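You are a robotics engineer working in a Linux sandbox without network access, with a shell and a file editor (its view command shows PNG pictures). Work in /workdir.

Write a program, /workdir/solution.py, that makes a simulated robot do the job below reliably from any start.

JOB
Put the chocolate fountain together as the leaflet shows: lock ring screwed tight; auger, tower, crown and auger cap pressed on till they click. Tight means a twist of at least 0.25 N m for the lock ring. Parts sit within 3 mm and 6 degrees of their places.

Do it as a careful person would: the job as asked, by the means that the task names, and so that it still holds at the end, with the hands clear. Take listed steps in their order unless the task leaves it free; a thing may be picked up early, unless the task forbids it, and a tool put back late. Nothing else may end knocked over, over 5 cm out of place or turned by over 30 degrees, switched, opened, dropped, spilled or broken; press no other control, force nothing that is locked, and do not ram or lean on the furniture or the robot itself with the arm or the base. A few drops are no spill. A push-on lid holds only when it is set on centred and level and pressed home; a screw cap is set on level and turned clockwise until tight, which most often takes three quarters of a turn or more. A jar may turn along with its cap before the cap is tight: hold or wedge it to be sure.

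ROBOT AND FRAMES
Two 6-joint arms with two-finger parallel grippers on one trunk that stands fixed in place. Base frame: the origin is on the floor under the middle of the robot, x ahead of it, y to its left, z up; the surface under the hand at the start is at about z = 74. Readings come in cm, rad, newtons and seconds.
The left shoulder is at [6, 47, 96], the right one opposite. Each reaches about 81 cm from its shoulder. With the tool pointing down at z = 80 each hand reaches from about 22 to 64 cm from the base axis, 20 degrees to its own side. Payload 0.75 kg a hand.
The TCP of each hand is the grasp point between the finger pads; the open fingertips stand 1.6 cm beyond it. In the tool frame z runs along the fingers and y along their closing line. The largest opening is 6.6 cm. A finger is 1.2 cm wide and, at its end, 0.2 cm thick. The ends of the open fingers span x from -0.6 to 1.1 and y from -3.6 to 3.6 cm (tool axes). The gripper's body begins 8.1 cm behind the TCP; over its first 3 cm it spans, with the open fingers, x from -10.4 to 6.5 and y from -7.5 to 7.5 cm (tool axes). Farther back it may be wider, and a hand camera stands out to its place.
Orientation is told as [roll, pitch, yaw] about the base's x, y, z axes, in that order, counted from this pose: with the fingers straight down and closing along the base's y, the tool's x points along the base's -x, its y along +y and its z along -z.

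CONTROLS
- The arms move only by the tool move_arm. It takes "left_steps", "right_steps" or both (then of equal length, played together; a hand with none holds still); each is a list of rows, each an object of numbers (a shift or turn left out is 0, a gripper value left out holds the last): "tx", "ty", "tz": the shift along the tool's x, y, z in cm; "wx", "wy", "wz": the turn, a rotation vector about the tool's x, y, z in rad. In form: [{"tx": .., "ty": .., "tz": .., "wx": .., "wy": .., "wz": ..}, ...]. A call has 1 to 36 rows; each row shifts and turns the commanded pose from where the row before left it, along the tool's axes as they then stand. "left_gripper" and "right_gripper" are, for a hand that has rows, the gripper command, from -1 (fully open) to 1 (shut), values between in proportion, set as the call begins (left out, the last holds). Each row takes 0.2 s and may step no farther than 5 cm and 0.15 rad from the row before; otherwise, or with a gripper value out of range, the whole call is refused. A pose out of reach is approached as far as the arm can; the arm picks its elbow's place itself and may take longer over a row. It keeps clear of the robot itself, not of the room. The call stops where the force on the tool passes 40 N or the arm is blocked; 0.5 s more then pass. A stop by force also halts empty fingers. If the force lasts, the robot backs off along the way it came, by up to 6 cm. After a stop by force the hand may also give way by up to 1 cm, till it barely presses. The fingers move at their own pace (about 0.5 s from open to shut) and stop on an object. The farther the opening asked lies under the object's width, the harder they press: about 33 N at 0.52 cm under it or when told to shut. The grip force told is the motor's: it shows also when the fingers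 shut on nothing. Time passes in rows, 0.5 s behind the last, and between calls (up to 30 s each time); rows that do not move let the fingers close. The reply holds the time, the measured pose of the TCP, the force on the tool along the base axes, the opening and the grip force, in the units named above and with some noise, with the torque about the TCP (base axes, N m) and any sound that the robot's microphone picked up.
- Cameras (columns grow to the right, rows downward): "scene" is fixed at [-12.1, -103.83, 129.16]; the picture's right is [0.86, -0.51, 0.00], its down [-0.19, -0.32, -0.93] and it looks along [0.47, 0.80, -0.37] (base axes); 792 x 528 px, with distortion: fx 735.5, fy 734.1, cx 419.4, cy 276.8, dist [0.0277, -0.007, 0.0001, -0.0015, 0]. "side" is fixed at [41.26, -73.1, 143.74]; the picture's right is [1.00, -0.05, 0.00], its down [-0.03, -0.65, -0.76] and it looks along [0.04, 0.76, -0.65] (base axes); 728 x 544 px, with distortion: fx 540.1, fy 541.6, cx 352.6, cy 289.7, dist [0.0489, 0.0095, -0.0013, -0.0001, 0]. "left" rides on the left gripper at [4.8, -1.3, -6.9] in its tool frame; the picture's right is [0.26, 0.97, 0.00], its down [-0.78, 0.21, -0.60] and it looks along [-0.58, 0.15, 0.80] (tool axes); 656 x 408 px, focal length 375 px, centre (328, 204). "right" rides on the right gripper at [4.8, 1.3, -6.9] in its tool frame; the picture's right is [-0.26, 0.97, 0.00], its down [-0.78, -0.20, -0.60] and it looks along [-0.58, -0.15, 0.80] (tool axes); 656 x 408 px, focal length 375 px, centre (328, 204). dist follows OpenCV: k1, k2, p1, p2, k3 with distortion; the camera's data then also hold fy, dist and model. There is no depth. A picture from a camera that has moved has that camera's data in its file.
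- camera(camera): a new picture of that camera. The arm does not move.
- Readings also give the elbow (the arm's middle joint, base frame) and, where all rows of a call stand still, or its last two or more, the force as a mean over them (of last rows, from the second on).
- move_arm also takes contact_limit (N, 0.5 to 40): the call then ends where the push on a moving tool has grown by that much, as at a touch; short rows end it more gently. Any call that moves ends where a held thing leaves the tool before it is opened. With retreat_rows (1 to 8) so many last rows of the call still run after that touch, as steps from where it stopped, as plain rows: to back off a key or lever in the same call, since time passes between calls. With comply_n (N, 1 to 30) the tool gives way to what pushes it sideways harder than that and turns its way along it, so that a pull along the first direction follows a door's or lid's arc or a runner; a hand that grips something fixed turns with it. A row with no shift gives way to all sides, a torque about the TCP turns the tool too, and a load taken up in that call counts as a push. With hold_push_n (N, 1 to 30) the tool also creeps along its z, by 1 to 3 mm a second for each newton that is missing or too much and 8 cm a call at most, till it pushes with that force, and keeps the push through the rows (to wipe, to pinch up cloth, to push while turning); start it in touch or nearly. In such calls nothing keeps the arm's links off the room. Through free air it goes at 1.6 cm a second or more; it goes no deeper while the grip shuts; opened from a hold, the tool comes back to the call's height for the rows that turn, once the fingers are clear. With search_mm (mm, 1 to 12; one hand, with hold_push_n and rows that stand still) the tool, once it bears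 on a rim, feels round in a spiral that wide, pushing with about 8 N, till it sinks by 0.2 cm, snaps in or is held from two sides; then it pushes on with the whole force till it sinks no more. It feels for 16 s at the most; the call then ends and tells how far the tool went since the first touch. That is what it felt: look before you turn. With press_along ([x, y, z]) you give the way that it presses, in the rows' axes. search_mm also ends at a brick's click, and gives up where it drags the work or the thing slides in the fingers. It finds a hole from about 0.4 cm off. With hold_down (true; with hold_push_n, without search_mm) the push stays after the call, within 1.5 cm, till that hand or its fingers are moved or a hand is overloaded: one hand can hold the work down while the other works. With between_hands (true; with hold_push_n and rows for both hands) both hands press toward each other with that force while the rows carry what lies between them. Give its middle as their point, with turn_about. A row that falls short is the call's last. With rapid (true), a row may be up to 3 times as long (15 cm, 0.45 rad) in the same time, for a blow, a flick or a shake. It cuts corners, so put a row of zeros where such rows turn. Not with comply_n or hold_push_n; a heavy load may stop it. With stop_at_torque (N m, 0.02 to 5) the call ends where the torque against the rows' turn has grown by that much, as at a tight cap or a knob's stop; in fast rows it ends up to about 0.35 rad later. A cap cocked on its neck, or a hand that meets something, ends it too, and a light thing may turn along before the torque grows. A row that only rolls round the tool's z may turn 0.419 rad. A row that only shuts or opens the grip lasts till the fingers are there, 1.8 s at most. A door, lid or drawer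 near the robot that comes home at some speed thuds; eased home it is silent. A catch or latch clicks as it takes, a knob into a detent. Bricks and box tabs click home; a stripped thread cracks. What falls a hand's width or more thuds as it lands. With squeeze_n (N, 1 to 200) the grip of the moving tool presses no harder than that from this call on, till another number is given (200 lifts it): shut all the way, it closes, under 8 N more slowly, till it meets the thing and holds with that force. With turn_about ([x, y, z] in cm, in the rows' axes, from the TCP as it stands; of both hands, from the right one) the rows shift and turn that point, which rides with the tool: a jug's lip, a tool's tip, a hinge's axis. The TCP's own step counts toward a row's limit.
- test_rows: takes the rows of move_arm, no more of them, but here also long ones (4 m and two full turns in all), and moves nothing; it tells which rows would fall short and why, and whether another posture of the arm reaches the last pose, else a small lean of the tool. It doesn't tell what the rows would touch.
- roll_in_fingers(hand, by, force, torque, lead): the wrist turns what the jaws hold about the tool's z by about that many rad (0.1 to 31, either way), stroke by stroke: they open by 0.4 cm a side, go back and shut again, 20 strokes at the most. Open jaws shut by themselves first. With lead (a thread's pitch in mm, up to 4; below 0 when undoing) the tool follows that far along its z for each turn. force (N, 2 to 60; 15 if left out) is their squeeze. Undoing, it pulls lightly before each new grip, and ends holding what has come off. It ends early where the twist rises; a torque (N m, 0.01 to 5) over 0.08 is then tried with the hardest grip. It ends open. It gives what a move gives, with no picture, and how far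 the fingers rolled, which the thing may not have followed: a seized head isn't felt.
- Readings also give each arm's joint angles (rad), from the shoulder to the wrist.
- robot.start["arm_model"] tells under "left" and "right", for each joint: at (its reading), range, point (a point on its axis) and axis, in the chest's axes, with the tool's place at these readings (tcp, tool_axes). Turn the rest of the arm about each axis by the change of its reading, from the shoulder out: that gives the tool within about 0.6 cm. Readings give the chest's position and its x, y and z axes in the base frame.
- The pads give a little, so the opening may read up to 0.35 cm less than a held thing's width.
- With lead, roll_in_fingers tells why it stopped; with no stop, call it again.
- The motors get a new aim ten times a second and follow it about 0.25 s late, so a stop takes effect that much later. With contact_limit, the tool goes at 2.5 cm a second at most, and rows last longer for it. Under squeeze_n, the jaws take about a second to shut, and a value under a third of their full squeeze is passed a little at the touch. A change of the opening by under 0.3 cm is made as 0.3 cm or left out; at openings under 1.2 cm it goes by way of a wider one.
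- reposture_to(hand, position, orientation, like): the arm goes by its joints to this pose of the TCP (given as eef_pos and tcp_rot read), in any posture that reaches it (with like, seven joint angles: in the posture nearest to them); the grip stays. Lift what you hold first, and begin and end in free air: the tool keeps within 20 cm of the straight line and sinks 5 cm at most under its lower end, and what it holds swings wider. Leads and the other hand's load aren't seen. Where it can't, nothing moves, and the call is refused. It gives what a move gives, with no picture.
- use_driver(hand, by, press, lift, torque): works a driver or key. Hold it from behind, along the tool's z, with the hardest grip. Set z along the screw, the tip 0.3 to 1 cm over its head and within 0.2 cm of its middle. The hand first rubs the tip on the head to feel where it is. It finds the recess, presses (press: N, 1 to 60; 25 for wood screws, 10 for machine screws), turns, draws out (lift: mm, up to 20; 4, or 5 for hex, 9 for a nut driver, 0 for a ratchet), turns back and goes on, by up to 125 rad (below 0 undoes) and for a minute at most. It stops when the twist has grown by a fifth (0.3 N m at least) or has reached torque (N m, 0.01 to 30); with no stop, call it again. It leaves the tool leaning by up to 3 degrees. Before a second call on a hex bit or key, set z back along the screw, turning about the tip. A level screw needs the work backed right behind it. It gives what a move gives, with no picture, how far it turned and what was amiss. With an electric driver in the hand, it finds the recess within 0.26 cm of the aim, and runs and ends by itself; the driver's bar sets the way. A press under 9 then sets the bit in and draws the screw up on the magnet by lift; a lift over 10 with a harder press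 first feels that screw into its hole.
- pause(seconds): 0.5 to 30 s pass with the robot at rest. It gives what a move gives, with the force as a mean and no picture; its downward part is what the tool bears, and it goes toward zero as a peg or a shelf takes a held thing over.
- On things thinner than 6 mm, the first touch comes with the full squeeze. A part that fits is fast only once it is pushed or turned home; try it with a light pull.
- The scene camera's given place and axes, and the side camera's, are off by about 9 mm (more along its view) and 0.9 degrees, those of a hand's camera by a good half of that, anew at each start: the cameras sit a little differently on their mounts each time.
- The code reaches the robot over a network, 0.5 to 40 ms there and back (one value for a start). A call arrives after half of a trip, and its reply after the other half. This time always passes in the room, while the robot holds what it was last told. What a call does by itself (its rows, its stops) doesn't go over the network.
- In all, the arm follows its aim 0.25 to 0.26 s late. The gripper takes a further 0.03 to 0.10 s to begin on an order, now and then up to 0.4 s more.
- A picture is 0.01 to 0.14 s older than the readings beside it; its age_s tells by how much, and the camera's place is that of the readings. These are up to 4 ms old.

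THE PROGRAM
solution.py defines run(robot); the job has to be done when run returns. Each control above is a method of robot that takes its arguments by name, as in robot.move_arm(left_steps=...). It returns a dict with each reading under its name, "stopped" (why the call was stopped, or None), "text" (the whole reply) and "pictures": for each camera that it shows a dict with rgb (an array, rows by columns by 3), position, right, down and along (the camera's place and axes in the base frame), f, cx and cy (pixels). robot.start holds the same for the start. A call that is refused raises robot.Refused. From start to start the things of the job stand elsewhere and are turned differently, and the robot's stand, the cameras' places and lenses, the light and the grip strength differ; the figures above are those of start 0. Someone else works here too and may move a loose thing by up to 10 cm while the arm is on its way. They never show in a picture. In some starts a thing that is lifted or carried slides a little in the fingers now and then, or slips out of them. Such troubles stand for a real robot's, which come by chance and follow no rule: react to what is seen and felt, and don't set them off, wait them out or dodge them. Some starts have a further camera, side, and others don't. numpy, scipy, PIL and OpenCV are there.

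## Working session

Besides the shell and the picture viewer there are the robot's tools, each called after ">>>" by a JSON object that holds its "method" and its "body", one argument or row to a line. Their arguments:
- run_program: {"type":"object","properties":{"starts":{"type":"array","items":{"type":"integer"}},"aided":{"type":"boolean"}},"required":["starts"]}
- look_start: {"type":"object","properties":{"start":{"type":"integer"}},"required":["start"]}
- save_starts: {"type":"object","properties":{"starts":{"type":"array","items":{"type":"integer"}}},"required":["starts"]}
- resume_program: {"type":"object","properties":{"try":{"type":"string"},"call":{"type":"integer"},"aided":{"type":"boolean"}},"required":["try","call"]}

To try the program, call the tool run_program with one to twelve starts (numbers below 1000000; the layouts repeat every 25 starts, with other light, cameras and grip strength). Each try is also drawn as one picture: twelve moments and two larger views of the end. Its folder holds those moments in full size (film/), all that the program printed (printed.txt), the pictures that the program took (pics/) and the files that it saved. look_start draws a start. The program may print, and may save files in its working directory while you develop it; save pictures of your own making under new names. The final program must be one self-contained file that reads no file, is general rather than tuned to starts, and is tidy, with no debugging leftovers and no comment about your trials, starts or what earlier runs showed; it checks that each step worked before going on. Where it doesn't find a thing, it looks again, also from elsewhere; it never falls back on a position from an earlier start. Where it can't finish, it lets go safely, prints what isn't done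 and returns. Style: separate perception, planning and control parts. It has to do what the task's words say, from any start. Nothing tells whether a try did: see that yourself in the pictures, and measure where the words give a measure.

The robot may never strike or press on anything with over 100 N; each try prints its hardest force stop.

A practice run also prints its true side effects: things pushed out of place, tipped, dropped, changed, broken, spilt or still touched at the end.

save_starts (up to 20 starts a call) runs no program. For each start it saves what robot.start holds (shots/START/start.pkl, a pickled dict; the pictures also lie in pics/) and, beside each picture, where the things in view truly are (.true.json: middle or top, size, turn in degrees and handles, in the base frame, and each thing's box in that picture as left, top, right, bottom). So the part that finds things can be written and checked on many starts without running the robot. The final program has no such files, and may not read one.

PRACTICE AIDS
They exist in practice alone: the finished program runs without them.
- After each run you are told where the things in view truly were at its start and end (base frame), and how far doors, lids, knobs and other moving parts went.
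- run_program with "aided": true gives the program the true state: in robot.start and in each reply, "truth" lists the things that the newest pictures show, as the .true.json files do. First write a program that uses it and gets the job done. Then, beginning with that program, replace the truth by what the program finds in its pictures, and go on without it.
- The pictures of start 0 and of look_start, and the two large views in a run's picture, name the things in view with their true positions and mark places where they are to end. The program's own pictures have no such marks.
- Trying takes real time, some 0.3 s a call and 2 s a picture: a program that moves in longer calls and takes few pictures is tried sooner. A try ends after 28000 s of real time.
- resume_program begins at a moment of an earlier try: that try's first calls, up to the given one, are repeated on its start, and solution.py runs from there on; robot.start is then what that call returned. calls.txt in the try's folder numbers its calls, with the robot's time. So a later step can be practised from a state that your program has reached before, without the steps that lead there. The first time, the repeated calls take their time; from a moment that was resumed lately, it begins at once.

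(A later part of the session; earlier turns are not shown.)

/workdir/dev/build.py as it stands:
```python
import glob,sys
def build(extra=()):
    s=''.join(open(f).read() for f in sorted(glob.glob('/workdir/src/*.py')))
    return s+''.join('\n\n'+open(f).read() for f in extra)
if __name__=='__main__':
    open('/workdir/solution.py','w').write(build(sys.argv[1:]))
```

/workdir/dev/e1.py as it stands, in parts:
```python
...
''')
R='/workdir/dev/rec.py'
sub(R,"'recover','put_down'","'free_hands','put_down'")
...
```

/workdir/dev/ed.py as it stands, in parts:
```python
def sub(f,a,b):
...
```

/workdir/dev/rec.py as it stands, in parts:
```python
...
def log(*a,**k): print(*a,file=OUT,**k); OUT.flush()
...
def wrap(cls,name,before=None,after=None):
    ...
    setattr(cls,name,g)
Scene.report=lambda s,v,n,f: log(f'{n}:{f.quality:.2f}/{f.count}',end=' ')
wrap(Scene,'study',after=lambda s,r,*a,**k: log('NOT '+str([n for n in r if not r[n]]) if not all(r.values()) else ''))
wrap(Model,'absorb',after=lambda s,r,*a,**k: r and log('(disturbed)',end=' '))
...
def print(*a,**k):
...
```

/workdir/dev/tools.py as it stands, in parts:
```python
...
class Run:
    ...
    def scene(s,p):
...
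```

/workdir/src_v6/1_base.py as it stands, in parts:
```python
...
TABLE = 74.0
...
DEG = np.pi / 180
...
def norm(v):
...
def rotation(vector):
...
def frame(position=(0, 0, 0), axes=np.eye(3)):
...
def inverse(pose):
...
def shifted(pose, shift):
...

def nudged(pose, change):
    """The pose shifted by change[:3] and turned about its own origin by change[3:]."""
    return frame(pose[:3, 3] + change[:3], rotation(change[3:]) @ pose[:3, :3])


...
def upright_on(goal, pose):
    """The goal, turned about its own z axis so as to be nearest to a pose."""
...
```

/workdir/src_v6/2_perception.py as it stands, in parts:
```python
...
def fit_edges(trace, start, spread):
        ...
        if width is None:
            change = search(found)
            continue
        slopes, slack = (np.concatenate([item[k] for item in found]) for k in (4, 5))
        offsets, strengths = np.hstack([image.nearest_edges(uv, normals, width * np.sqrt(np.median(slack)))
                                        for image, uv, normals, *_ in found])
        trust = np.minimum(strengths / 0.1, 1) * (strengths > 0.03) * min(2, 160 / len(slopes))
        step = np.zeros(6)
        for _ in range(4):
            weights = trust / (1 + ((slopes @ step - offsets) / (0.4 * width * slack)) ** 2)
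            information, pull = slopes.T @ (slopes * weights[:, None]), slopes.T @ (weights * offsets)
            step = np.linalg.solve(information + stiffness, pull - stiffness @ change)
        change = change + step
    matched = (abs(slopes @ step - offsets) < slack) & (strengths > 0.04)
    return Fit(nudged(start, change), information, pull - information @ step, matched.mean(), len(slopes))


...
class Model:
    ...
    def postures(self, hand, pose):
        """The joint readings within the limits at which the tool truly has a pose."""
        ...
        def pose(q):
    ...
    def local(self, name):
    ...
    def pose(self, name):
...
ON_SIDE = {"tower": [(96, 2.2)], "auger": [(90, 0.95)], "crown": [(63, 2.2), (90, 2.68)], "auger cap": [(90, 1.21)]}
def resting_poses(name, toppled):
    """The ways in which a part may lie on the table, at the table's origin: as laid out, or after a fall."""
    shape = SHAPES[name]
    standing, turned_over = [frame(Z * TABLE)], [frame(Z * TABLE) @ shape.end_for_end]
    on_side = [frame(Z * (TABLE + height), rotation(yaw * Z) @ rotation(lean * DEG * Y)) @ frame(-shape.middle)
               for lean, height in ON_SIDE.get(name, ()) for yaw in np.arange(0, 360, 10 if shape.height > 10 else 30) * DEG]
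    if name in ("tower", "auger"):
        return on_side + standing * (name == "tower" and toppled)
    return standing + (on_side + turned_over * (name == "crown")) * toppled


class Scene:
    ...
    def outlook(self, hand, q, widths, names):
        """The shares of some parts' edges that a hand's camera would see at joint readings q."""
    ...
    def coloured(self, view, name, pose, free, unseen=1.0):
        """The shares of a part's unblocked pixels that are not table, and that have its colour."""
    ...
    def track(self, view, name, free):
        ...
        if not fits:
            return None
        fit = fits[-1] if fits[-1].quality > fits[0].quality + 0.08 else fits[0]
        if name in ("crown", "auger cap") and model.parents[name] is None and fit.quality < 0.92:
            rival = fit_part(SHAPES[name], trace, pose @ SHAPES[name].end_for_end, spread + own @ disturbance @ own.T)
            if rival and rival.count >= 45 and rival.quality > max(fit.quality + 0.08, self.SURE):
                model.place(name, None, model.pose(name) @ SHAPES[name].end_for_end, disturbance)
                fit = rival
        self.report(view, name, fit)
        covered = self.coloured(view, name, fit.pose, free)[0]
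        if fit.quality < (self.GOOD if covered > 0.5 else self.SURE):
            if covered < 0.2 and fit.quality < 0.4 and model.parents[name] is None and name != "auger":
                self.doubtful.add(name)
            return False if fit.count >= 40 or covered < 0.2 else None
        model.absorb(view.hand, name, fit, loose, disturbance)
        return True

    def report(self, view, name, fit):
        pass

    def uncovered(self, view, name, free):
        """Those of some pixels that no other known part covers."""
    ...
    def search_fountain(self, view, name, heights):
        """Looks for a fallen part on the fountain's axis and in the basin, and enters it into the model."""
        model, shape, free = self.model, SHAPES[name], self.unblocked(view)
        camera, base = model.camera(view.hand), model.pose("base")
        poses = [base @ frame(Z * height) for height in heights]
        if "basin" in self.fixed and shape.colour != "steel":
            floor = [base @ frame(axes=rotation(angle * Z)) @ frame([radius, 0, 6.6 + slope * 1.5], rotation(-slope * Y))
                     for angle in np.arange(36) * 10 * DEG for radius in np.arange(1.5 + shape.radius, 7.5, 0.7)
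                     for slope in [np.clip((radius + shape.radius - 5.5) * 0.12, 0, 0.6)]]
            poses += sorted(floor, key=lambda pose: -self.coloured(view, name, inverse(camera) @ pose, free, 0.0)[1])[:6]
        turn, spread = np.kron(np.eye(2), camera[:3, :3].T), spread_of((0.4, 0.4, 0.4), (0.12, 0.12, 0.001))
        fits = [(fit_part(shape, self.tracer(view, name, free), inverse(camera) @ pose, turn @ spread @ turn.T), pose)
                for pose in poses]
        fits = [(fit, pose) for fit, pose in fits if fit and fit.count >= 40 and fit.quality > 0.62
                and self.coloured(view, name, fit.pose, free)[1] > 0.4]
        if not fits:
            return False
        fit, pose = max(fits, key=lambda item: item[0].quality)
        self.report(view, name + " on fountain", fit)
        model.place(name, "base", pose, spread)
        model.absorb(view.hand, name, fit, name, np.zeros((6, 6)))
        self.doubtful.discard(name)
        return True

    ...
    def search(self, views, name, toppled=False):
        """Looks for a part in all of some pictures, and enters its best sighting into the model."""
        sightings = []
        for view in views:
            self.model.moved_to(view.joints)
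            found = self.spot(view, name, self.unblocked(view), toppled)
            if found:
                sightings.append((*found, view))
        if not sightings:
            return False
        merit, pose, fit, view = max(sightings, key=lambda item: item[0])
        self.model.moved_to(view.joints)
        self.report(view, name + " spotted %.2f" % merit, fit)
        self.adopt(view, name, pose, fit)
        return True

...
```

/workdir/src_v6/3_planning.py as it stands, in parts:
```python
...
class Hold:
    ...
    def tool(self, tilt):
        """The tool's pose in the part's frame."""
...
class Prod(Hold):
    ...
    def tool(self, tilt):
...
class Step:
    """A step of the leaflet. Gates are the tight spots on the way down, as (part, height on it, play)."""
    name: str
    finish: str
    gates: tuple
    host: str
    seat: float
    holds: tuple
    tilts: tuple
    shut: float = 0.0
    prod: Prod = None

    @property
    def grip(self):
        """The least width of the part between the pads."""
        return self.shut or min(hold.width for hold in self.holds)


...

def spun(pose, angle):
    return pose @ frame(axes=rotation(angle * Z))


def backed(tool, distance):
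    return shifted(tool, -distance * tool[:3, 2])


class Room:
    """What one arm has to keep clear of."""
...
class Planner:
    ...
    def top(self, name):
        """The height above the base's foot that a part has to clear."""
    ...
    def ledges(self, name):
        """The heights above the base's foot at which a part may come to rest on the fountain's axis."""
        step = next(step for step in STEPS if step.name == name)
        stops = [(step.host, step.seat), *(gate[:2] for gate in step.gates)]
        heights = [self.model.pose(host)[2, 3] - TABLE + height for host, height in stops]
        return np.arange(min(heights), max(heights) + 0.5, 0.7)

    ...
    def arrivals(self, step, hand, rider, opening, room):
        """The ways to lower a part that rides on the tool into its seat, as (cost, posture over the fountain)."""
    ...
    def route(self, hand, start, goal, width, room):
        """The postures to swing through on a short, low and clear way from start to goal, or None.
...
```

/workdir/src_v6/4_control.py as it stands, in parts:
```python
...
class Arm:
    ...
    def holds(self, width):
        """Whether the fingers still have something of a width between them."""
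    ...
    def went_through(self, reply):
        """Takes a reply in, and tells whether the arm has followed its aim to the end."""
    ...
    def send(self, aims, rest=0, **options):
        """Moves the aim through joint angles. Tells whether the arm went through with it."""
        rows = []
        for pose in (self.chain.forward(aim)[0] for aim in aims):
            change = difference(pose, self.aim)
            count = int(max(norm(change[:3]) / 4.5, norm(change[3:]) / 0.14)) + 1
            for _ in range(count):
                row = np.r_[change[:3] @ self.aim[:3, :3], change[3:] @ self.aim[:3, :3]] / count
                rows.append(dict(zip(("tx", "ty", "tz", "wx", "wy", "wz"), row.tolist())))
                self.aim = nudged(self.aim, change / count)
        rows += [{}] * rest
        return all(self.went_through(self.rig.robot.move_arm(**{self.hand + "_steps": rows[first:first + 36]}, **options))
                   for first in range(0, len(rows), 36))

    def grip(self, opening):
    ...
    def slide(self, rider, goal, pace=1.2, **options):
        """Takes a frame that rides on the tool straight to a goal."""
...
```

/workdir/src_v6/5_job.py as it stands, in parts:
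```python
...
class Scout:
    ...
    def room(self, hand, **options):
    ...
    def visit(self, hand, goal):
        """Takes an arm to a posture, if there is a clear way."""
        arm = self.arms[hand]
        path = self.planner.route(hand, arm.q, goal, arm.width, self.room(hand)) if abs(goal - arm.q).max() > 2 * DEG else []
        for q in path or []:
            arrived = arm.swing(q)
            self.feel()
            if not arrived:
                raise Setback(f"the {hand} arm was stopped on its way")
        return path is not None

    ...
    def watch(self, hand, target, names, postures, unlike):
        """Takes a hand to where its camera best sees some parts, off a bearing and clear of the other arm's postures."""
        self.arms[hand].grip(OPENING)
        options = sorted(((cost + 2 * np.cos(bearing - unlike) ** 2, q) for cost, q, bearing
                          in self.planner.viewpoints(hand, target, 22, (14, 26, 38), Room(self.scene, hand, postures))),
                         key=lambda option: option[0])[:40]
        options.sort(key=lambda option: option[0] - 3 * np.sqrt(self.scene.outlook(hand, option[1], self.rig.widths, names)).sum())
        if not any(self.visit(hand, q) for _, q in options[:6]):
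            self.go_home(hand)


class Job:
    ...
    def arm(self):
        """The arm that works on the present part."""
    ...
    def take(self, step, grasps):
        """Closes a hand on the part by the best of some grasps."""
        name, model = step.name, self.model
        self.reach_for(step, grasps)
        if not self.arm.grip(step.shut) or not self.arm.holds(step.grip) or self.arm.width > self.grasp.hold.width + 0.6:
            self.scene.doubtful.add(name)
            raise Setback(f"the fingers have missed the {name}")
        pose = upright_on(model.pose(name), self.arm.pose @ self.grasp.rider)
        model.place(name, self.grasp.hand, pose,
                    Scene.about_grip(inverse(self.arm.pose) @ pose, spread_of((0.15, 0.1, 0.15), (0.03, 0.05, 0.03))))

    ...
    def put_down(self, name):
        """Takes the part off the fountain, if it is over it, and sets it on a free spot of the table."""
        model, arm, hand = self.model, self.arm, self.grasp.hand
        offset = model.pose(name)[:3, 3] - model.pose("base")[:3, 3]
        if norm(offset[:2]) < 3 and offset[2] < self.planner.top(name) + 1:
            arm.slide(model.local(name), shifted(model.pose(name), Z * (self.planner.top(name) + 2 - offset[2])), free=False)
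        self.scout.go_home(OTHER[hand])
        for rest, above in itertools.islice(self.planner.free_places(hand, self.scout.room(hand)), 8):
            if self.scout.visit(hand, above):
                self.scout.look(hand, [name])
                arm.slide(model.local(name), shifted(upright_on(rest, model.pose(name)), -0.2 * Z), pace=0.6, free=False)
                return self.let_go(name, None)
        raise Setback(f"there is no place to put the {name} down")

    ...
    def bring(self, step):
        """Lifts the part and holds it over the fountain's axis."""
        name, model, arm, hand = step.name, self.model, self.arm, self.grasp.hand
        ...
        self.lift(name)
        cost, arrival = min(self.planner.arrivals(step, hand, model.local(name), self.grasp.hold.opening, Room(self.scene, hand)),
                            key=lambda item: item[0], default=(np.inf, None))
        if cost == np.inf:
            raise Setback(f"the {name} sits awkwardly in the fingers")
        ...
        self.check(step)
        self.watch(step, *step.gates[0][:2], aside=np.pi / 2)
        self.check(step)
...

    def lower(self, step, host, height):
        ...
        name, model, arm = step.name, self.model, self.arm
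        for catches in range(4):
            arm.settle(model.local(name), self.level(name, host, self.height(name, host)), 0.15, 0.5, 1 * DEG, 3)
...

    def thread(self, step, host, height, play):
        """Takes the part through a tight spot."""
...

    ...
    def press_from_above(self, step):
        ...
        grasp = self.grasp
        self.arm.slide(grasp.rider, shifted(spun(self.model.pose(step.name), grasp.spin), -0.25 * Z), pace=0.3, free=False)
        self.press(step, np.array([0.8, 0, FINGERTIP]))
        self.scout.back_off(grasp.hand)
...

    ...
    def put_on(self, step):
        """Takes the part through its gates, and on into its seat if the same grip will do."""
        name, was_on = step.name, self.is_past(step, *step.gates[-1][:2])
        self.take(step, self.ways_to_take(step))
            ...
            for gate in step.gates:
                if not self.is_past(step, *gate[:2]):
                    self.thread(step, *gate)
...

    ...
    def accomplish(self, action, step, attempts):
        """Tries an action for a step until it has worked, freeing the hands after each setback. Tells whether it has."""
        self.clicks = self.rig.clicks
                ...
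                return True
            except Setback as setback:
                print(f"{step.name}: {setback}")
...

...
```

```bash
cd /workdir/dev; python - <<'E'
from ed import *
import re
sub('P','        self.report(view, name, fit)\n','')
sub('P','    def report(self, view, name, fit):\n        pass\n\n','')
sub('P','        self.report(view, name + " on fountain", fit)\n','')
sub('P','        self.report(view, name + " spotted %.2f" % merit, fit)\n','')
sub('P','        merit, pose, fit, view = max(sightings','        _, pose, fit, view = max(sightings')
sub('P','''    on_side = [frame(Z * (TABLE + height), rotation(yaw * Z) @ rotation(lean * DEG * Y)) @ frame(-shape.middle)
               for lean, height in ON_SIDE.get(name, ()) for yaw in np.arange(0, 360, 10 if shape.height > 10 else 30) * DEG]
''','''    yaws = np.arange(0, 360, 10 if shape.height > 10 else 30) * DEG
    on_side = [frame(Z * (TABLE + height), rotation(yaw * Z) @ rotation(lean * DEG * Y)) @ frame(-shape.middle)
               for lean, height in ON_SIDE.get(name, ()) for yaw in yaws]
''')
sub('P','''            floor = [base @ frame(axes=rotation(angle * Z)) @ frame([radius, 0, 6.6 + slope * 1.5], rotation(-slope * Y))
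''','''            floor = [spun(base, angle) @ frame([radius, 0, 6.6 + slope * 1.5], rotation(-slope * Y))
''')
sub('P','''            poses += sorted(floor, key=lambda pose: -self.coloured(view, name, inverse(camera) @ pose, free, 0.0)[1])[:6]
''','''            floor.sort(key=lambda pose: -self.coloured(view, name, inverse(camera) @ pose, free, 0.0)[1])
            poses += floor[:6]
''')
sub('L','''def spun(pose, angle):
    return pose @ frame(axes=rotation(angle * Z))


def backed(tool, distance):
    return shifted(tool, -distance * tool[:3, 2])


''','')
sub('B','''def nudged(pose, change):''','''def spun(pose, angle):
    return pose @ frame(axes=rotation(angle * Z))


def backed(tool, distance):
    return shifted(tool, -distance * tool[:3, 2])


def nudged(pose, change):''')
sub('C','''        return all(self.went_through(self.rig.robot.move_arm(**{self.hand + "_steps": rows[first:first + 36]}, **options))
                   for first in range(0, len(rows), 36))
''','''        calls = ({self.hand + "_steps": rows[first:first + 36], **options} for first in range(0, len(rows), 36))
        return all(self.went_through(self.rig.robot.move_arm(**call)) for call in calls)
''')
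sub('J','''        path = self.planner.route(hand, arm.q, goal, arm.width, self.room(hand)) if abs(goal - arm.q).max() > 2 * DEG else []
''','''        if abs(goal - arm.q).max() <= 2 * DEG:
            return True
        path = self.planner.route(hand, arm.q, goal, arm.width, self.room(hand))
''')
sub('J','''        """Takes a hand to where its camera best sees some parts, off a bearing and clear of the other arm's postures."""
''','''        """Takes a hand to where it best sees some parts, off a bearing and clear of the other arm's postures."""
        def sight(q):
            return np.sqrt(self.scene.outlook(hand, q, self.rig.widths, names)).sum()

''')
sub('J','''3 * np.sqrt(self.scene.outlook(hand, option[1], self.rig.widths, names)).sum())''','''3 * sight(option[1]))''')
sub('J','''        if not self.arm.grip(step.shut) or not self.arm.holds(step.grip) or self.arm.width > self.grasp.hold.width + 0.6:
''','''        closed = self.arm.grip(step.shut)
        if not closed or not self.arm.holds(step.grip) or self.arm.width > self.grasp.hold.width + 0.6:
''')
sub('J','''        if norm(offset[:2]) < 3 and offset[2] < self.planner.top(name) + 1:
            arm.slide(model.local(name), shifted(model.pose(name), Z * (self.planner.top(name) + 2 - offset[2])), free=False)
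''','''        rise = self.planner.top(name) + 2 - offset[2]
        if norm(offset[:2]) < 3 and rise > 1:
            arm.slide(model.local(name), shifted(model.pose(name), Z * rise), free=False)
''')
sub('J','''                arm.slide(model.local(name), shifted(upright_on(rest, model.pose(name)), -0.2 * Z), pace=0.6, free=False)
''','''                goal = shifted(upright_on(rest, model.pose(name)), -0.2 * Z)
                arm.slide(model.local(name), goal, pace=0.6, free=False)
''')
sub('J','''        cost, arrival = min(self.planner.arrivals(step, hand, model.local(name), self.grasp.hold.opening, Room(self.scene, hand)),
                            key=lambda item: item[0], default=(np.inf, None))
''','''        arrivals = self.planner.arrivals(step, hand, model.local(name), self.grasp.hold.opening, Room(self.scene, hand))
        cost, arrival = min(arrivals, key=lambda item: item[0], default=(np.inf, None))
''')
sub('J','''        self.arm.slide(grasp.rider, shifted(spun(self.model.pose(step.name), grasp.spin), -0.25 * Z), pace=0.3, free=False)
''','''        goal = shifted(spun(self.model.pose(step.name), grasp.spin), -0.25 * Z)
        self.arm.slide(grasp.rider, goal, pace=0.3, free=False)
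''')
sub('J','for catches in range(4):','for _ in range(4):')
sub('J','def thread(self, step, host, height, play):','def thread(self, step, host, height):')
sub('J','''        """Tries an action for a step until it has worked, freeing the hands after each setback. Tells whether it has."""''',
'''        """Tries an action for a step, freeing the hands after each setback. Tells whether it has worked."""''')
sub('J','except Setback as setback:','except (Setback, self.rig.robot.Refused) as setback:')
p='/workdir/src/5_job.py'; s=open(p).read()
s=s.replace('gates[-1][:2]','gates[-1]').replace('gates[0][:2]','gates[0]').replace('*gate[:2]','*gate'); open(p,'w').write(s)
p='/workdir/src/3_planning.py'; s=open(p).read()
s,n=re.subn(r'\("(base|auger|tower)", ([\d.]+), 0\.\d+\)',r'("\1", \2)',s); print(n); open(p,'w').write(s)
sub('L','as (part, height on it, play).','as (part, height on it).')
sub('L','''        stops = [(step.host, step.seat), *(gate[:2] for gate in step.gates)]
        heights = [self.model.pose(host)[2, 3] - TABLE + height for host, height in stops]
''','''        stops = [(step.host, step.seat), *step.gates]
        if any(host not in ["base", *self.scene.fixed] for host, _ in stops):
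            return []
        heights = [self.model.pose(host)[2, 3] - TABLE + height for host, height in stops]
''')
sub('/workdir/dev/rec.py','''Scene.report=lambda s,v,n,f: log(f'{n}:{f.quality:.2f}/{f.count}',end=' ')
''','''_fit_part=fit_part; FITS=[]
def fit_part(*a):
    f=_fit_part(*a); FITS.append(f); return f
def _told(s,r,v,n,*a):
    f=max(filter(None,FITS),key=lambda f:f.quality,default=None)
    if f: log(f'{n}:{f.quality:.2f}/{f.count}',end=' ')
wrap(Scene,'track',before=lambda *a:FITS.clear(),after=_told)
wrap(Scene,'adopt',before=lambda s,v,n,p,f: log(f'{n} spotted:{f.quality:.2f}/{f.count}',end=' '))
wrap(Scene,'search_fountain',after=lambda s,r,v,n,*a: r and log(f'{n} on fountain',end=' '))
''')
E
cd ..; awk 'length>120{print FILENAME":"FNR": "length}' src/*.py; grep -n "gate" src/*.py; sed -n 50,85p src/3_planning.py
```

```text
11
src/3_planning.py:44:    gates: tuple
src/3_planning.py:204:        stops = [(step.host, step.seat), *step.gates]
src/5_job.py:179:        """Whether the part is on the fountain's axis and through a gate."""
src/5_job.py:317:        self.watch(step, *step.gates[0], aside=np.pi / 2)
src/5_job.py:432:        """Takes the part through its gates, and on into its seat if the same grip will do."""
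src/5_job.py:433:        name, was_on = step.name, self.is_past(step, *step.gates[-1])
src/5_job.py:435:        if not self.is_past(step, *step.gates[0]):
src/5_job.py:438:            for gate in step.gates:
src/5_job.py:439:                if not self.is_past(step, *gate):
src/5_job.py:440:                    self.thread(step, *gate)
src/5_job.py:447:            if self.is_past(step, *step.gates[-1]):
src/5_job.py:470:        if not self.is_past(step, *step.gates[-1]) and (step.prod or step.finish == "screw"):
src/5_job.py:474:            if step.prod and self.is_past(step, *step.gates[-1]):
src/5_job.py:494:            if self.is_past(step, *step.gates[-1]):
    prod: Prod = None

    @property
    def grip(self):
        """The least width of the part between the pads."""
        return self.shut or min(hold.width for hold in self.holds)


STEPS = [
    Step("basin", "rest", (("base", 8.72),), "base", 6.17,
         (Hold(3.4, 0.27, 0.6, 8.665), Hold(3.4, 0.27, 0.6, -8.665)), (0, 10, 20, 30)),
    Step("sealing ring", "rest", (("base", 8.72),), "base", 6.58,
         (Hold(0.5, 4.4, 0.35),), (0, 8, 16, 24, 30), shut=3.85),
    Step("lock ring", "screw", (("base", 8.72),), "base", 7.38,
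         (Hold(0.9, 4.92, 0.5),), (0, 8, 16, 24, 30, 35)),
    Step("auger", "click", (("base", 10.0),), "base", 8.6,
         (Hold(15.5, 0.76, 0.6),), (15, 30, 45, 60, 75, 90)),
    Step("tower", "click", (("auger", 14.3), ("base", 10.0)), "base", 8.8,
         (Hold(5.7, 4.16, 1.2), Hold(6.6, 4.16, 1.2, risk=0.5), Hold(8.5, 3.52, 1.2, risk=4)),
         (45, 55, 65, 75, 90, 105, -60, -75, -90)),
    Step("large tier", "rest", (("tower", 5.41),), "tower", 1.96,
         (Hold(3.5, 5.02, 1.0),), (45, 50, 55, 60)),
    Step("medium tier", "rest", (("tower", 9.1),), "tower", 5.85,
         (Hold(3.1, 4.38, 1.0),), (35, 40, 45, 50, 55)),
    Step("small tier", "rest", (("tower", 12.13),), "tower", 9.54,
         (Hold(2.7, 3.72, 1.0),), (20, 30, 40, 45, 50)),
    Step("crown", "click", (("tower", 13.48),), "tower", 12.55,
         (Hold(2.15, 5.36, 0.7), Hold(1.9, 5.36, 0.4, risk=4)), (10, 20, 30, 40, 45, 50), prod=Prod(1.52, 2.9, 0.6)),
    Step("auger cap", "click", (("auger", 16.6),), "auger", 15.6,
         (Hold(1.15, 2.42, 0.55), Hold(0.8, 2.42, 0.5, risk=4)), (10, 20, 30, 40, 45), prod=Prod(1.8, 0.7, 0.0)),
]

OVERVIEWS = {"left": [(30, 44, -35, -28), (50, 44, 25, -18), (50, 34, -15, -8), (54, 34, -45, 2),
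                      (42, 24, -65, -18), (26, 34, -65, -8), (30, 34, -60, -28)],
             "right": [(30, -39, -10, -18), (50, -49, 25, -18), (46, -29, -5, -18), (46, -19, 65, 2),
                       (26, -9, 30, -8), (30, -19, 80, -8), (30, -24, 15, -18)]}
```

```bash
cd /workdir/dev; python build.py rec.py; python -c "import ast;ast.parse(open('/workdir/solution.py').read())"; df -h /workdir | tail -1; du -sh /workdir/runs
```

```text
/dev/vda        252G  2.3G   79G   3% /
798M	/workdir/runs
```

>>> {"method": "run_program", "body": {
  "starts": [50,51,53,54,55,56,57,58,59,60,61,62],
  "aided": true
}}

```text
start 50: the program ran to its end; ended at 669 s after 658 calls; force stops 0; side effects: none; picture: runs/033_start50/film.png
truly, at the start (base frame, cm): fountain base middle [46.5, 5.0, 79.0], turned -90.0 degrees; fountain basin middle [39.7, 26.4, 76.0], turned -85.0 degrees; sealing ring middle [65.2, 22.1, 74.4], turned 129.0 degrees; large tier middle [36.8, -15.9, 75.8], turned 98.0 degrees; medium tier middle [52.9, -12.1, 75.5], turned -83.0 degrees; small tier middle [33.9, -33.1, 75.3], turned -45.0 degrees; lock ring middle [47.6, 48.0, 74.7], turned -170.0 degrees; auger middle [61.3, 36.9, 82.8], turned 74.0 degrees; fountain tower middle [46.5, -34.3, 76.2], turned -166.0 degrees; fountain crown middle [65.4, -32.5, 75.3], turned -178.0 degrees; auger cap middle [53.7, 20.4, 74.9], turned 37.0 degrees; fountain leaflet middle [73.8, -6.0, 87.3], turned -85.0 degrees; auger block middle [61.3, 36.9, 74.9], turned -106.0 degrees
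truly, at the end (base frame, cm): fountain base middle [46.4, 5.1, 79.0], turned -88.0 degrees; fountain basin middle [46.4, 5.1, 82.2], turned -93.0 degrees; sealing ring middle [46.5, 5.1, 81.0], turned 103.0 degrees; large tier middle [46.4, 5.2, 86.5], turned 74.0 degrees; medium tier middle [46.5, 5.2, 90.2], turned -60.0 degrees; small tier middle [46.4, 5.2, 93.7], turned 97.0 degrees; lock ring middle [46.4, 5.1, 82.1], turned 126.0 degrees; auger middle [46.4, 5.1, 90.9], turned 42.0 degrees; fountain tower middle [46.4, 5.1, 89.6], turned -134.0 degrees; fountain crown middle [46.4, 5.1, 96.7], turned -140.0 degrees; auger cap middle [46.4, 5.1, 99.1], turned 37.0 degrees; basket slat middle [43.5, -45.7, 76.4], turned 0.0 degrees; basket slat middle [43.5, -48.9, 76.4], turned 0.0 degrees; basket slat middle [43.5, -52.1, 76.4], turned 0.0 degrees; slat block middle [43.5, -50.5, 74.9], turned -90.0 degrees; basket slat middle [43.5, -55.3, 76.4], turned 0.0 degrees
lock ring: the lock ring is not where it was
The fountain is put together.

start 51: the program ran to its end; ended at 686 s after 655 calls; force stops 0; side effects: none; picture: runs/033_start51/film.png
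truly, at the start (base frame, cm): fountain base middle [34.7, 3.9, 79.0], turned -29.0 degrees; fountain basin middle [36.3, 26.0, 76.0], turned 172.0 degrees; sealing ring middle [62.3, 9.8, 74.4], turned 117.0 degrees; large tier middle [33.8, -17.9, 75.8], turned 97.0 degrees; medium tier middle [58.3, -13.4, 75.5], turned 66.0 degrees; small tier middle [39.9, -36.0, 75.3], turned 72.0 degrees; lock ring middle [72.8, 30.7, 74.7], turned 33.0 degrees; auger middle [51.5, 33.3, 82.8], turned 93.0 degrees; fountain tower middle [49.5, -22.1, 76.2], turned 157.0 degrees; fountain crown middle [51.6, 1.3, 75.3], turned -87.0 degrees; auger cap middle [59.9, 42.9, 74.9], turned -64.0 degrees; auger block middle [51.5, 33.3, 74.9], turned -87.0 degrees
truly, at the end (base frame, cm): fountain base middle [34.6, 4.0, 79.0], turned -27.0 degrees; fountain basin middle [34.5, 3.9, 82.2], turned 155.0 degrees; sealing ring middle [34.6, 3.9, 81.0], turned 92.0 degrees; large tier middle [34.6, 4.0, 86.5], turned 66.0 degrees; medium tier middle [34.6, 4.0, 90.2], turned 95.0 degrees; small tier middle [34.6, 4.0, 93.7], turned 134.0 degrees; lock ring middle [34.6, 4.0, 82.1], turned 0.0 degrees; auger middle [34.6, 4.0, 90.9], turned 41.0 degrees; fountain tower middle [34.6, 4.0, 89.6], turned 171.0 degrees; fountain crown middle [34.6, 4.0, 96.7], turned -116.0 degrees; auger cap middle [34.6, 4.0, 99.1], turned -109.0 degrees; basket slat middle [43.5, -45.7, 76.4], turned 0.0 degrees; basket slat middle [43.5, -48.9, 76.4], turned 0.0 degrees; basket slat middle [43.5, -52.1, 76.4], turned 0.0 degrees; slat block middle [43.5, -50.5, 74.9], turned -90.0 degrees; basket slat middle [43.5, -55.3, 76.4], turned 0.0 degrees
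The fountain is put together.

start 53: the program ran to its end; ended at 675 s after 664 calls; force stops 0; side effects: none; picture: runs/033_start53/film.png
truly, at the start (base frame, cm): fountain base middle [46.3, 9.4, 79.0], turned -84.0 degrees; fountain basin middle [38.5, 28.0, 76.0], turned 90.0 degrees; sealing ring middle [59.3, 38.2, 74.4], turned -131.0 degrees; large tier middle [37.8, -15.6, 75.8], turned 70.0 degrees; medium tier middle [55.7, -8.1, 75.5], turned 0.0 degrees; small tier middle [36.9, -30.9, 75.3], turned -16.0 degrees; lock ring middle [59.0, 24.4, 74.7], turned 101.0 degrees; auger middle [39.4, 45.1, 82.8], turned 72.0 degrees; fountain tower middle [50.5, -30.4, 76.2], turned -176.0 degrees; fountain crown middle [72.3, -21.2, 75.3], turned 43.0 degrees; auger cap middle [48.1, 50.3, 74.9], turned 69.0 degrees; auger block middle [39.4, 45.1, 74.9], turned -108.0 degrees
truly, at the end (base frame, cm): fountain base middle [46.1, 10.3, 79.0], turned -78.0 degrees; fountain basin middle [46.1, 10.3, 82.2], turned 79.0 degrees; sealing ring middle [46.1, 10.3, 81.0], turned -158.0 degrees; large tier middle [46.1, 10.4, 86.5], turned 79.0 degrees; medium tier middle [46.0, 10.4, 90.2], turned 11.0 degrees; small tier middle [46.1, 10.4, 93.7], turned -23.0 degrees; lock ring middle [46.1, 10.3, 82.1], turned 69.0 degrees; auger middle [46.1, 10.3, 90.9], turned 32.0 degrees; fountain tower middle [46.1, 10.3, 89.6], turned -120.0 degrees; fountain crown middle [46.1, 10.3, 96.7], turned 85.0 degrees; auger cap middle [46.1, 10.3, 99.1], turned 28.0 degrees; auger block middle [39.4, 45.1, 74.9], turned -108.0 degrees; basket slat middle [43.5, -45.7, 76.4], turned 0.0 degrees; basket slat middle [43.5, -48.9, 76.4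], turned 0.0 degrees; basket slat middle [43.5, -52.1, 76.4], turned 0.0 degrees; slat block middle [43.5, -50.5, 74.9], turned -90.0 degrees
basin: the basin has slipped out of the fingers
large tier: the large tier is not where it was
The fountain is put together.

start 54: the program ran to its end; ended at 709 s after 685 calls; force stops 0; side effects: none; picture: runs/033_start54/film.png
truly, at the start (base frame, cm): fountain base middle [38.0, 5.5, 79.0], turned -49.0 degrees; fountain basin middle [36.9, 29.4, 76.0], turned 87.0 degrees; sealing ring middle [69.3, 25.7, 74.4], turned 39.0 degrees; large tier middle [36.4, -14.0, 75.8], turned 89.0 degrees; medium tier middle [59.8, -7.2, 75.5], turned 95.0 degrees; small tier middle [48.5, -27.4, 75.3], turned 11.0 degrees; lock ring middle [63.0, 7.7, 74.7], turned 53.0 degrees; auger middle [55.4, 42.5, 82.8], turned 70.0 degrees; fountain tower middle [62.1, -32.7, 76.2], turned -73.0 degrees; fountain crown middle [35.0, -26.7, 75.3], turned 60.0 degrees; auger cap middle [52.9, 24.4, 74.9], turned 31.0 degrees; auger block middle [55.4, 42.5, 74.9], turned -110.0 degrees; basket slat middle [43.5, -45.7, 76.4], turned 0.0 degrees; basket slat middle [43.5, -48.9, 76.4], turned 0.0 degrees
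truly, at the end (base frame, cm): fountain base middle [37.8, 5.5, 79.0], turned -51.0 degrees; fountain basin middle [37.8, 5.6, 82.2], turned 58.0 degrees; sealing ring middle [37.9, 5.6, 81.0], turned 2.0 degrees; large tier middle [37.9, 5.5, 86.5], turned -4.0 degrees; medium tier middle [37.9, 5.6, 90.2], turned 120.0 degrees; small tier middle [37.9, 5.6, 93.7], turned 44.0 degrees; lock ring middle [37.8, 5.5, 82.1], turned 21.0 degrees; auger middle [37.8, 5.5, 90.9], turned 30.0 degrees; fountain tower middle [37.8, 5.5, 89.6], turned -130.0 degrees; fountain crown middle [37.8, 5.5, 96.7], turned 73.0 degrees; auger cap middle [37.8, 5.5, 99.1], turned 23.0 degrees; basket slat middle [43.5, -45.7, 76.4], turned 0.0 degrees; basket slat middle [43.5, -48.9, 76.4], turned 0.0 degrees; basket slat middle [43.5, -52.1, 76.4], turned 0.0 degrees; slat block middle [43.5, -50.5, 74.9], turned -90.0 degrees; basket slat middle [43.5, -55.3, 76.4], turned 0.0 degrees
sealing ring: the sealing ring is not seen between the fingers
The fountain is put together.

start 55: the program ran to its end; ended at 715 s after 682 calls; force stops 0; side effects: none; picture: runs/033_start55/film.png
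truly, at the start (base frame, cm): fountain base middle [38.4, 12.4, 79.0], turned 105.0 degrees; fountain basin middle [36.8, 37.6, 76.0], turned 99.0 degrees; sealing ring middle [48.9, 58.2, 74.4], turned 177.0 degrees; large tier middle [37.0, -8.2, 75.8], turned 97.0 degrees; medium tier middle [60.1, -13.7, 75.5], turned -48.0 degrees; small tier middle [32.1, -31.9, 75.3], turned -102.0 degrees; lock ring middle [31.0, 53.0, 74.7], turned -132.0 degrees; auger middle [52.5, 39.9, 82.8], turned 53.0 degrees; fountain tower middle [54.5, -33.7, 76.2], turned 3.0 degrees; fountain crown middle [34.7, -21.5, 75.3], turned -105.0 degrees; auger cap middle [50.6, 51.1, 74.9], turned 17.0 degrees; auger block middle [52.5, 39.9, 74.9], turned -127.0 degrees
truly, at the end (base frame, cm): fountain base middle [38.4, 12.4, 79.0], turned 110.0 degrees; fountain basin middle [38.4, 12.3, 82.2], turned 68.0 degrees; sealing ring middle [38.4, 12.3, 81.0], turned 131.0 degrees; large tier middle [38.3, 12.4, 86.5], turned 113.0 degrees; medium tier middle [38.4, 12.5, 90.2], turned -18.0 degrees; small tier middle [38.5, 12.4, 93.7], turned 139.0 degrees; lock ring middle [38.4, 12.4, 82.1], turned 176.0 degrees; auger middle [38.4, 12.4, 90.9], turned 14.0 degrees; fountain tower middle [38.4, 12.4, 89.6], turned -129.0 degrees; fountain crown middle [38.4, 12.4, 96.7], turned -106.0 degrees; auger cap middle [38.4, 12.4, 99.1], turned -19.0 degrees; basket slat middle [43.5, -40.7, 76.4], turned 0.0 degrees; basket slat middle [43.5, -43.9, 76.4], turned 0.0 degrees; basket slat middle [43.5, -47.1, 76.4], turned 0.0 degrees; basket slat middle [43.5, -50.3, 76.4], turned 0.0 degrees; slat block middle [43.5, -45.5, 74.9], turned -90.0 degrees
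The fountain is put together.

start 56: the program ran to its end; ended at 689 s after 676 calls; force stops 0; side effects: none; picture: runs/033_start56/film.png
truly, at the start (base frame, cm): fountain base middle [47.0, 7.0, 79.0], turned -136.0 degrees; fountain basin middle [36.9, 31.9, 76.0], turned 83.0 degrees; sealing ring middle [71.8, 35.3, 74.4], turned -30.0 degrees; large tier middle [30.8, -19.3, 75.8], turned 10.0 degrees; medium tier middle [58.1, -12.6, 75.5], turned -3.0 degrees; small tier middle [31.9, -35.5, 75.3], turned 80.0 degrees; lock ring middle [52.5, 23.9, 74.7], turned -146.0 degrees; auger middle [52.8, 45.7, 82.8], turned 80.0 degrees; fountain tower middle [49.1, -33.0, 76.2], turned 28.0 degrees; fountain crown middle [62.8, -26.1, 75.3], turned 66.0 degrees; auger cap middle [61.7, 35.2, 74.9], turned 45.0 degrees; basket slat middle [43.5, -45.7, 76.4], turned 0.0 degrees; basket slat middle [43.5, -48.9, 76.4], turned 0.0 degrees
truly, at the end (base frame, cm): fountain base middle [46.7, 8.2, 79.0], turned -122.0 degrees; fountain basin middle [46.7, 8.3, 82.2], turned 87.0 degrees; sealing ring middle [46.8, 8.2, 81.0], turned -31.0 degrees; large tier middle [46.7, 8.2, 86.5], turned -112.0 degrees; medium tier middle [46.8, 8.2, 90.2], turned 19.0 degrees; small tier middle [46.8, 8.2, 93.7], turned -115.0 degrees; lock ring middle [46.7, 8.2, 82.1], turned -151.0 degrees; auger middle [46.7, 8.2, 90.9], turned 35.0 degrees; fountain tower middle [46.7, 8.2, 89.6], turned -126.0 degrees; fountain crown middle [46.7, 8.2, 96.7], turned 104.0 degrees; auger cap middle [46.7, 8.2, 99.1], turned 18.0 degrees; basket slat middle [43.5, -45.7, 76.4], turned 0.0 degrees; basket slat middle [43.5, -48.9, 76.4], turned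 0.0 degrees; basket slat middle [43.5, -52.1, 76.4], turned 0.0 degrees; slat block middle [43.5, -50.5, 74.9], turned -90.0 degrees; basket slat middle [43.5, -55.3, 76.4], turned 0.0 degrees
The fountain is put together.

start 57: the program ran to its end; ended at 670 s after 681 calls; force stops 0; side effects: none; picture: runs/033_start57/film.png
truly, at the start (base frame, cm): fountain base middle [42.2, 5.5, 79.0], turned 175.0 degrees; fountain basin middle [38.0, 26.1, 76.0], turned 92.0 degrees; sealing ring middle [56.7, 9.6, 74.4], turned -48.0 degrees; large tier middle [36.4, -17.1, 75.8], turned 62.0 degrees; medium tier middle [54.3, -15.0, 75.5], turned -18.0 degrees; small tier middle [68.7, -25.1, 75.3], turned 151.0 degrees; lock ring middle [35.3, 41.1, 74.7], turned -176.0 degrees; auger middle [46.9, 45.0, 82.8], turned 64.0 degrees; fountain tower middle [39.8, -38.6, 76.2], turned 7.0 degrees; fountain crown middle [56.4, -0.2, 75.3], turned -61.0 degrees; auger cap middle [59.9, 40.3, 74.9], turned -166.0 degrees; auger block middle [46.9, 45.0, 74.9], turned -116.0 degrees; basket slat middle [43.5, -45.7, 76.4], turned 0.0 degrees
truly, at the end (base frame, cm): fountain base middle [42.2, 5.5, 79.0], turned 175.0 degrees; fountain basin middle [42.2, 5.5, 82.2], turned 68.0 degrees; sealing ring middle [42.2, 5.5, 81.0], turned -12.0 degrees; large tier middle [42.3, 5.5, 86.5], turned 42.0 degrees; medium tier middle [42.3, 5.5, 90.2], turned 7.0 degrees; small tier middle [42.3, 5.6, 93.7], turned -166.0 degrees; lock ring middle [42.2, 5.5, 82.1], turned 131.0 degrees; auger middle [42.2, 5.5, 90.9], turned 12.0 degrees; fountain tower middle [42.2, 5.5, 89.6], turned -106.0 degrees; fountain crown middle [42.2, 5.5, 96.7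], turned -85.0 degrees; auger cap middle [76.7, 39.2, 74.9], turned -47.0 degrees; basket slat middle [43.5, -45.7, 76.4], turned 0.0 degrees; basket slat middle [43.5, -48.9, 76.4], turned 0.0 degrees; basket slat middle [43.5, -52.1, 76.4], turned 0.0 degrees; slat block middle [43.5, -50.5, 74.9], turned -90.0 degrees; basket slat middle [43.5, -55.3, 76.4], turned 0.0 degrees
auger cap: the auger cap has slipped out of the fingers
auger cap: the auger cap is out of reach
auger cap: the auger cap is out of reach
auger cap: the auger cap is not where it was
auger cap: the left arm was stopped on its way
auger cap: the left arm was stopped on its way
auger cap: the left arm was stopped on its way
auger cap: the left arm was stopped on its way
Not put on: auger cap

start 58: the program ran to its end; ended at 690 s after 677 calls; force stops 0; side effects: none; picture: runs/033_start58/film.png
truly, at the start (base frame, cm): fountain base middle [52.5, 6.1, 79.0], turned 165.0 degrees; fountain basin middle [35.7, 43.6, 76.0], turned 105.0 degrees; sealing ring middle [32.7, 0.5, 74.4], turned 149.0 degrees; large tier middle [36.9, -13.6, 75.8], turned 177.0 degrees; medium tier middle [54.4, -13.8, 75.5], turned 35.0 degrees; small tier middle [32.8, -30.7, 75.3], turned -126.0 degrees; lock ring middle [38.0, 9.9, 74.7], turned 28.0 degrees; auger middle [51.0, 40.6, 82.8], turned 88.0 degrees; fountain tower middle [65.4, -32.3, 76.2], turned -47.0 degrees; fountain crown middle [49.3, -27.0, 75.3], turned -135.0 degrees; auger cap middle [55.8, 26.1, 74.9], turned -54.0 degrees; basket slat middle [43.5, -45.7, 76.4], turned 0.0 degrees; basket slat middle [43.5, -48.9, 76.4], turned 0.0 degrees; auger block middle [51.0, 40.6, 74.9], turned -92.0 degrees
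truly, at the end (base frame, cm): fountain base middle [50.6, 5.8, 79.0], turned 150.0 degrees; fountain basin middle [50.5, 5.9, 82.2], turned 50.0 degrees; sealing ring middle [50.5, 5.9, 81.0], turned 157.0 degrees; large tier middle [50.6, 5.9, 86.5], turned 166.0 degrees; medium tier middle [50.6, 5.9, 90.2], turned 58.0 degrees; small tier middle [50.6, 5.8, 93.7], turned 15.0 degrees; lock ring middle [50.6, 5.8, 82.1], turned 14.0 degrees; auger middle [50.6, 5.8, 90.9], turned 59.0 degrees; fountain tower middle [50.6, 5.8, 89.6], turned -135.0 degrees; fountain crown middle [50.6, 5.8, 96.7], turned -118.0 degrees; auger cap middle [50.6, 5.8, 99.1], turned -66.0 degrees; basket slat middle [43.5, -45.7, 76.4], turned 0.0 degrees; basket slat middle [43.5, -48.9, 76.4], turned 0.0 degrees; basket slat middle [43.5, -52.1, 76.4], turned 0.0 degrees; slat block middle [43.5, -50.5, 74.9], turned -90.0 degrees; basket slat middle [43.5, -55.3, 76.4], turned 0.0 degrees
The fountain is put together.

start 59: the program ran to its end; ended at 677 s after 639 calls; force stops 0; side effects: none; picture: runs/033_start59/film.png
truly, at the start (base frame, cm): fountain base middle [37.4, 6.7, 79.0], turned 160.0 degrees; fountain basin middle [37.1, 28.0, 76.0], turned 86.0 degrees; sealing ring middle [53.6, 18.4, 74.4], turned -156.0 degrees; large tier middle [35.3, -15.9, 75.8], turned 78.0 degrees; medium tier middle [55.3, 0.2, 75.5], turned 1.0 degrees; small tier middle [36.4, -37.3, 75.3], turned 94.0 degrees; lock ring middle [69.5, 30.5, 74.7], turned 72.0 degrees; auger middle [61.9, 40.8, 82.8], turned 77.0 degrees; fountain tower middle [58.5, -35.8, 76.2], turned 15.0 degrees; fountain crown middle [55.6, -21.7, 75.3], turned -104.0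 degrees; auger cap middle [43.7, 47.9, 74.9], turned 20.0 degrees; auger block middle [61.9, 40.8, 74.9], turned -103.0 degrees; basket slat middle [43.5, -45.7, 76.4], turned 0.0 degrees
truly, at the end (base frame, cm): fountain base middle [37.1, 6.7, 79.0], turned 157.0 degrees; fountain basin middle [37.1, 6.8, 82.2], turned 67.0 degrees; sealing ring middle [37.1, 6.8, 81.0], turned 180.0 degrees; large tier middle [37.1, 6.8, 86.5], turned 61.0 degrees; medium tier middle [37.1, 6.8, 90.2], turned 1.0 degrees; small tier middle [37.1, 6.8, 93.7], turned 140.0 degrees; lock ring middle [37.1, 6.7, 82.1], turned 15.0 degrees; auger middle [37.1, 6.7, 90.9], turned 41.0 degrees; fountain tower middle [37.1, 6.7, 89.6], turned -128.0 degrees; fountain crown middle [37.1, 6.7, 96.7], turned -71.0 degrees; auger cap middle [37.1, 6.7, 99.1], turned -40.0 degrees; basket slat middle [43.5, -45.7, 76.4], turned 0.0 degrees; basket slat middle [43.5, -48.9, 76.4], turned 0.0 degrees; basket slat middle [43.5, -52.1, 76.4], turned 0.0 degrees; slat block middle [43.5, -50.5, 74.9], turned -90.0 degrees; basket slat middle [43.5, -55.3, 76.4], turned 0.0 degrees
The fountain is put together.

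start 60: the program ran to its end; ended at 666 s after 652 calls; force stops 0; side effects: none; picture: runs/033_start60/film.png
truly, at the start (base frame, cm): fountain base middle [35.3, 7.7, 79.0], turned 136.0 degrees; fountain basin middle [36.5, 31.8, 76.0], turned 179.0 degrees; sealing ring middle [51.1, 14.2, 74.4], turned -135.0 degrees; large tier middle [35.2, -13.4, 75.8], turned 96.0 degrees; medium tier middle [56.6, -10.5, 75.5], turned 174.0 degrees; small tier middle [36.4, -35.0, 75.3], turned -137.0 degrees; lock ring middle [53.5, 3.5, 74.7], turned -149.0 degrees; auger middle [55.4, 39.4, 82.8], turned 90.0 degrees; fountain tower middle [55.1, -34.1, 76.2], turned 78.0 degrees; fountain crown middle [67.5, -26.4, 75.3], turned -133.0 degrees; auger cap middle [60.1, 12.0, 74.9], turned -177.0 degrees; basket slat middle [43.5, -45.7, 76.4], turned 0.0 degrees
truly, at the end (base frame, cm): fountain base middle [35.3, 7.7, 79.0], turned 138.0 degrees; fountain basin middle [35.4, 7.7, 82.2], turned 148.0 degrees; sealing ring middle [35.4, 7.7, 81.0], turned -89.0 degrees; large tier middle [35.4, 7.7, 86.5], turned 82.0 degrees; medium tier middle [35.3, 7.6, 90.2], turned -154.0 degrees; small tier middle [35.3, 7.7, 93.7], turned -86.0 degrees; lock ring middle [35.3, 7.7, 82.1], turned -119.0 degrees; auger middle [35.3, 7.7, 90.9], turned 48.0 degrees; fountain tower middle [35.3, 7.7, 89.6], turned -122.0 degrees; fountain crown middle [35.3, 7.7, 96.7], turned -84.0 degrees; auger cap middle [35.3, 7.7, 99.1], turned 156.0 degrees; basket slat middle [43.5, -45.7, 76.4], turned 0.0 degrees; basket slat middle [43.5, -48.9, 76.4], turned 0.0 degrees; basket slat middle [43.5, -52.1, 76.4], turned 0.0 degrees; slat block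 middle [43.5, -50.5, 74.9], turned -90.0 degrees; basket slat middle [43.5, -55.3, 76.4], turned 0.0 degrees
The fountain is put together.

start 61: the program ran to its end; ended at 715 s after 716 calls; force stops 0; side effects: none; picture: runs/033_start61/film.png
truly, at the start (base frame, cm): fountain base middle [53.0, 0.8, 79.0], turned 2.0 degrees; fountain basin middle [36.6, 33.7, 76.0], turned -174.0 degrees; sealing ring middle [32.3, 14.4, 74.4], turned 178.0 degrees; large tier middle [34.7, 1.6, 75.8], turned 82.0 degrees; medium tier middle [50.6, -16.2, 75.5], turned -70.0 degrees; small tier middle [42.7, -34.5, 75.3], turned 161.0 degrees; lock ring middle [51.2, 26.1, 74.7], turned -26.0 degrees; auger middle [53.2, 34.3, 82.8], turned 86.0 degrees; fountain tower middle [36.0, -20.9, 76.2], turned -112.0 degrees; fountain crown middle [59.0, -31.8, 75.3], turned 166.0 degrees; auger cap middle [53.9, 12.0, 74.9], turned -154.0 degrees; auger block middle [53.2, 34.3, 74.9], turned -94.0 degrees; basket slat middle [43.5, -45.7, 76.4], turned 0.0 degrees; basket slat middle [43.5, -48.9, 76.4], turned 0.0 degrees
truly, at the end (base frame, cm): fountain base middle [53.4, 3.5, 79.0], turned 26.0 degrees; fountain basin middle [53.5, 3.6, 82.2], turned -171.0 degrees; sealing ring middle [53.5, 3.6, 81.0], turned -110.0 degrees; large tier middle [53.5, 3.6, 86.5], turned 54.0 degrees; medium tier middle [53.4, 3.6, 90.2], turned -110.0 degrees; small tier middle [53.5, 3.5, 93.7], turned -151.0 degrees; lock ring middle [53.4, 3.5, 82.1], turned -82.0 degrees; auger middle [53.4, 3.5, 90.9], turned 57.0 degrees; fountain tower middle [53.4, 3.5, 89.6], turned -124.0 degrees; fountain crown middle [53.4, 3.5, 96.7], turned -146.0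 degrees; auger cap middle [53.4, 3.5, 99.1], turned -109.0 degrees; basket slat middle [43.5, -45.7, 76.4], turned 0.0 degrees; basket slat middle [43.5, -48.9, 76.4], turned 0.0 degrees; basket slat middle [43.5, -52.1, 76.4], turned 0.0 degrees; slat block middle [43.5, -50.5, 74.9], turned -90.0 degrees; basket slat middle [43.5, -55.3, 76.4], turned 0.0 degrees
large tier: the large tier is not where it was
The fountain is put together.

start 62: the program ran to its end; ended at 680 s after 643 calls; force stops 0; side effects: none; picture: runs/033_start62/film.png
truly, at the start (base frame, cm): fountain base middle [43.9, 13.7, 79.0], turned 79.0 degrees; fountain basin middle [36.8, 33.7, 76.0], turned 95.0 degrees; sealing ring middle [57.5, 24.7, 74.4], turned -82.0 degrees; large tier middle [34.5, -8.3, 75.8], turned 81.0 degrees; medium tier middle [54.8, -11.3, 75.5], turned -12.0 degrees; small tier middle [32.7, -33.5, 75.3], turned 95.0 degrees; lock ring middle [59.2, 6.9, 74.7], turned -48.0 degrees; auger middle [64.6, 32.4, 82.8], turned 102.0 degrees; fountain tower middle [64.4, -27.1, 76.2], turned 170.0 degrees; fountain crown middle [42.5, -27.9, 75.3], turned -128.0 degrees; auger cap middle [51.5, 27.0, 74.9], turned -155.0 degrees
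truly, at the end (base frame, cm): fountain base middle [43.8, 13.8, 79.0], turned 77.0 degrees; fountain basin middle [43.7, 13.9, 82.2], turned 88.0 degrees; sealing ring middle [43.7, 13.8, 81.0], turned -115.0 degrees; large tier middle [43.7, 13.8, 86.5], turned 63.0 degrees; medium tier middle [43.8, 13.8, 90.2], turned 15.0 degrees; small tier middle [43.8, 13.8, 93.7], turned -115.0 degrees; lock ring middle [43.8, 13.8, 82.1], turned -53.0 degrees; auger middle [43.8, 13.8, 90.9], turned 78.0 degrees; fountain tower middle [43.8, 13.8, 89.6], turned -120.0 degrees; fountain crown middle [43.8, 13.8, 96.7], turned -102.0 degrees; auger cap middle [43.8, 13.8, 99.1], turned -120.0 degrees; basket slat middle [43.5, -45.7, 76.4], turned 0.0 degrees; basket slat middle [43.5, -48.9, 76.4], turned 0.0 degrees; basket slat middle [43.5, -52.1, 76.4], turned 0.0 degrees; slat block middle [43.5, -50.5, 74.9], turned -90.0 degrees; basket slat middle [43.5, -55.3, 76.4], turned 0.0 degrees
The fountain is put together.
```

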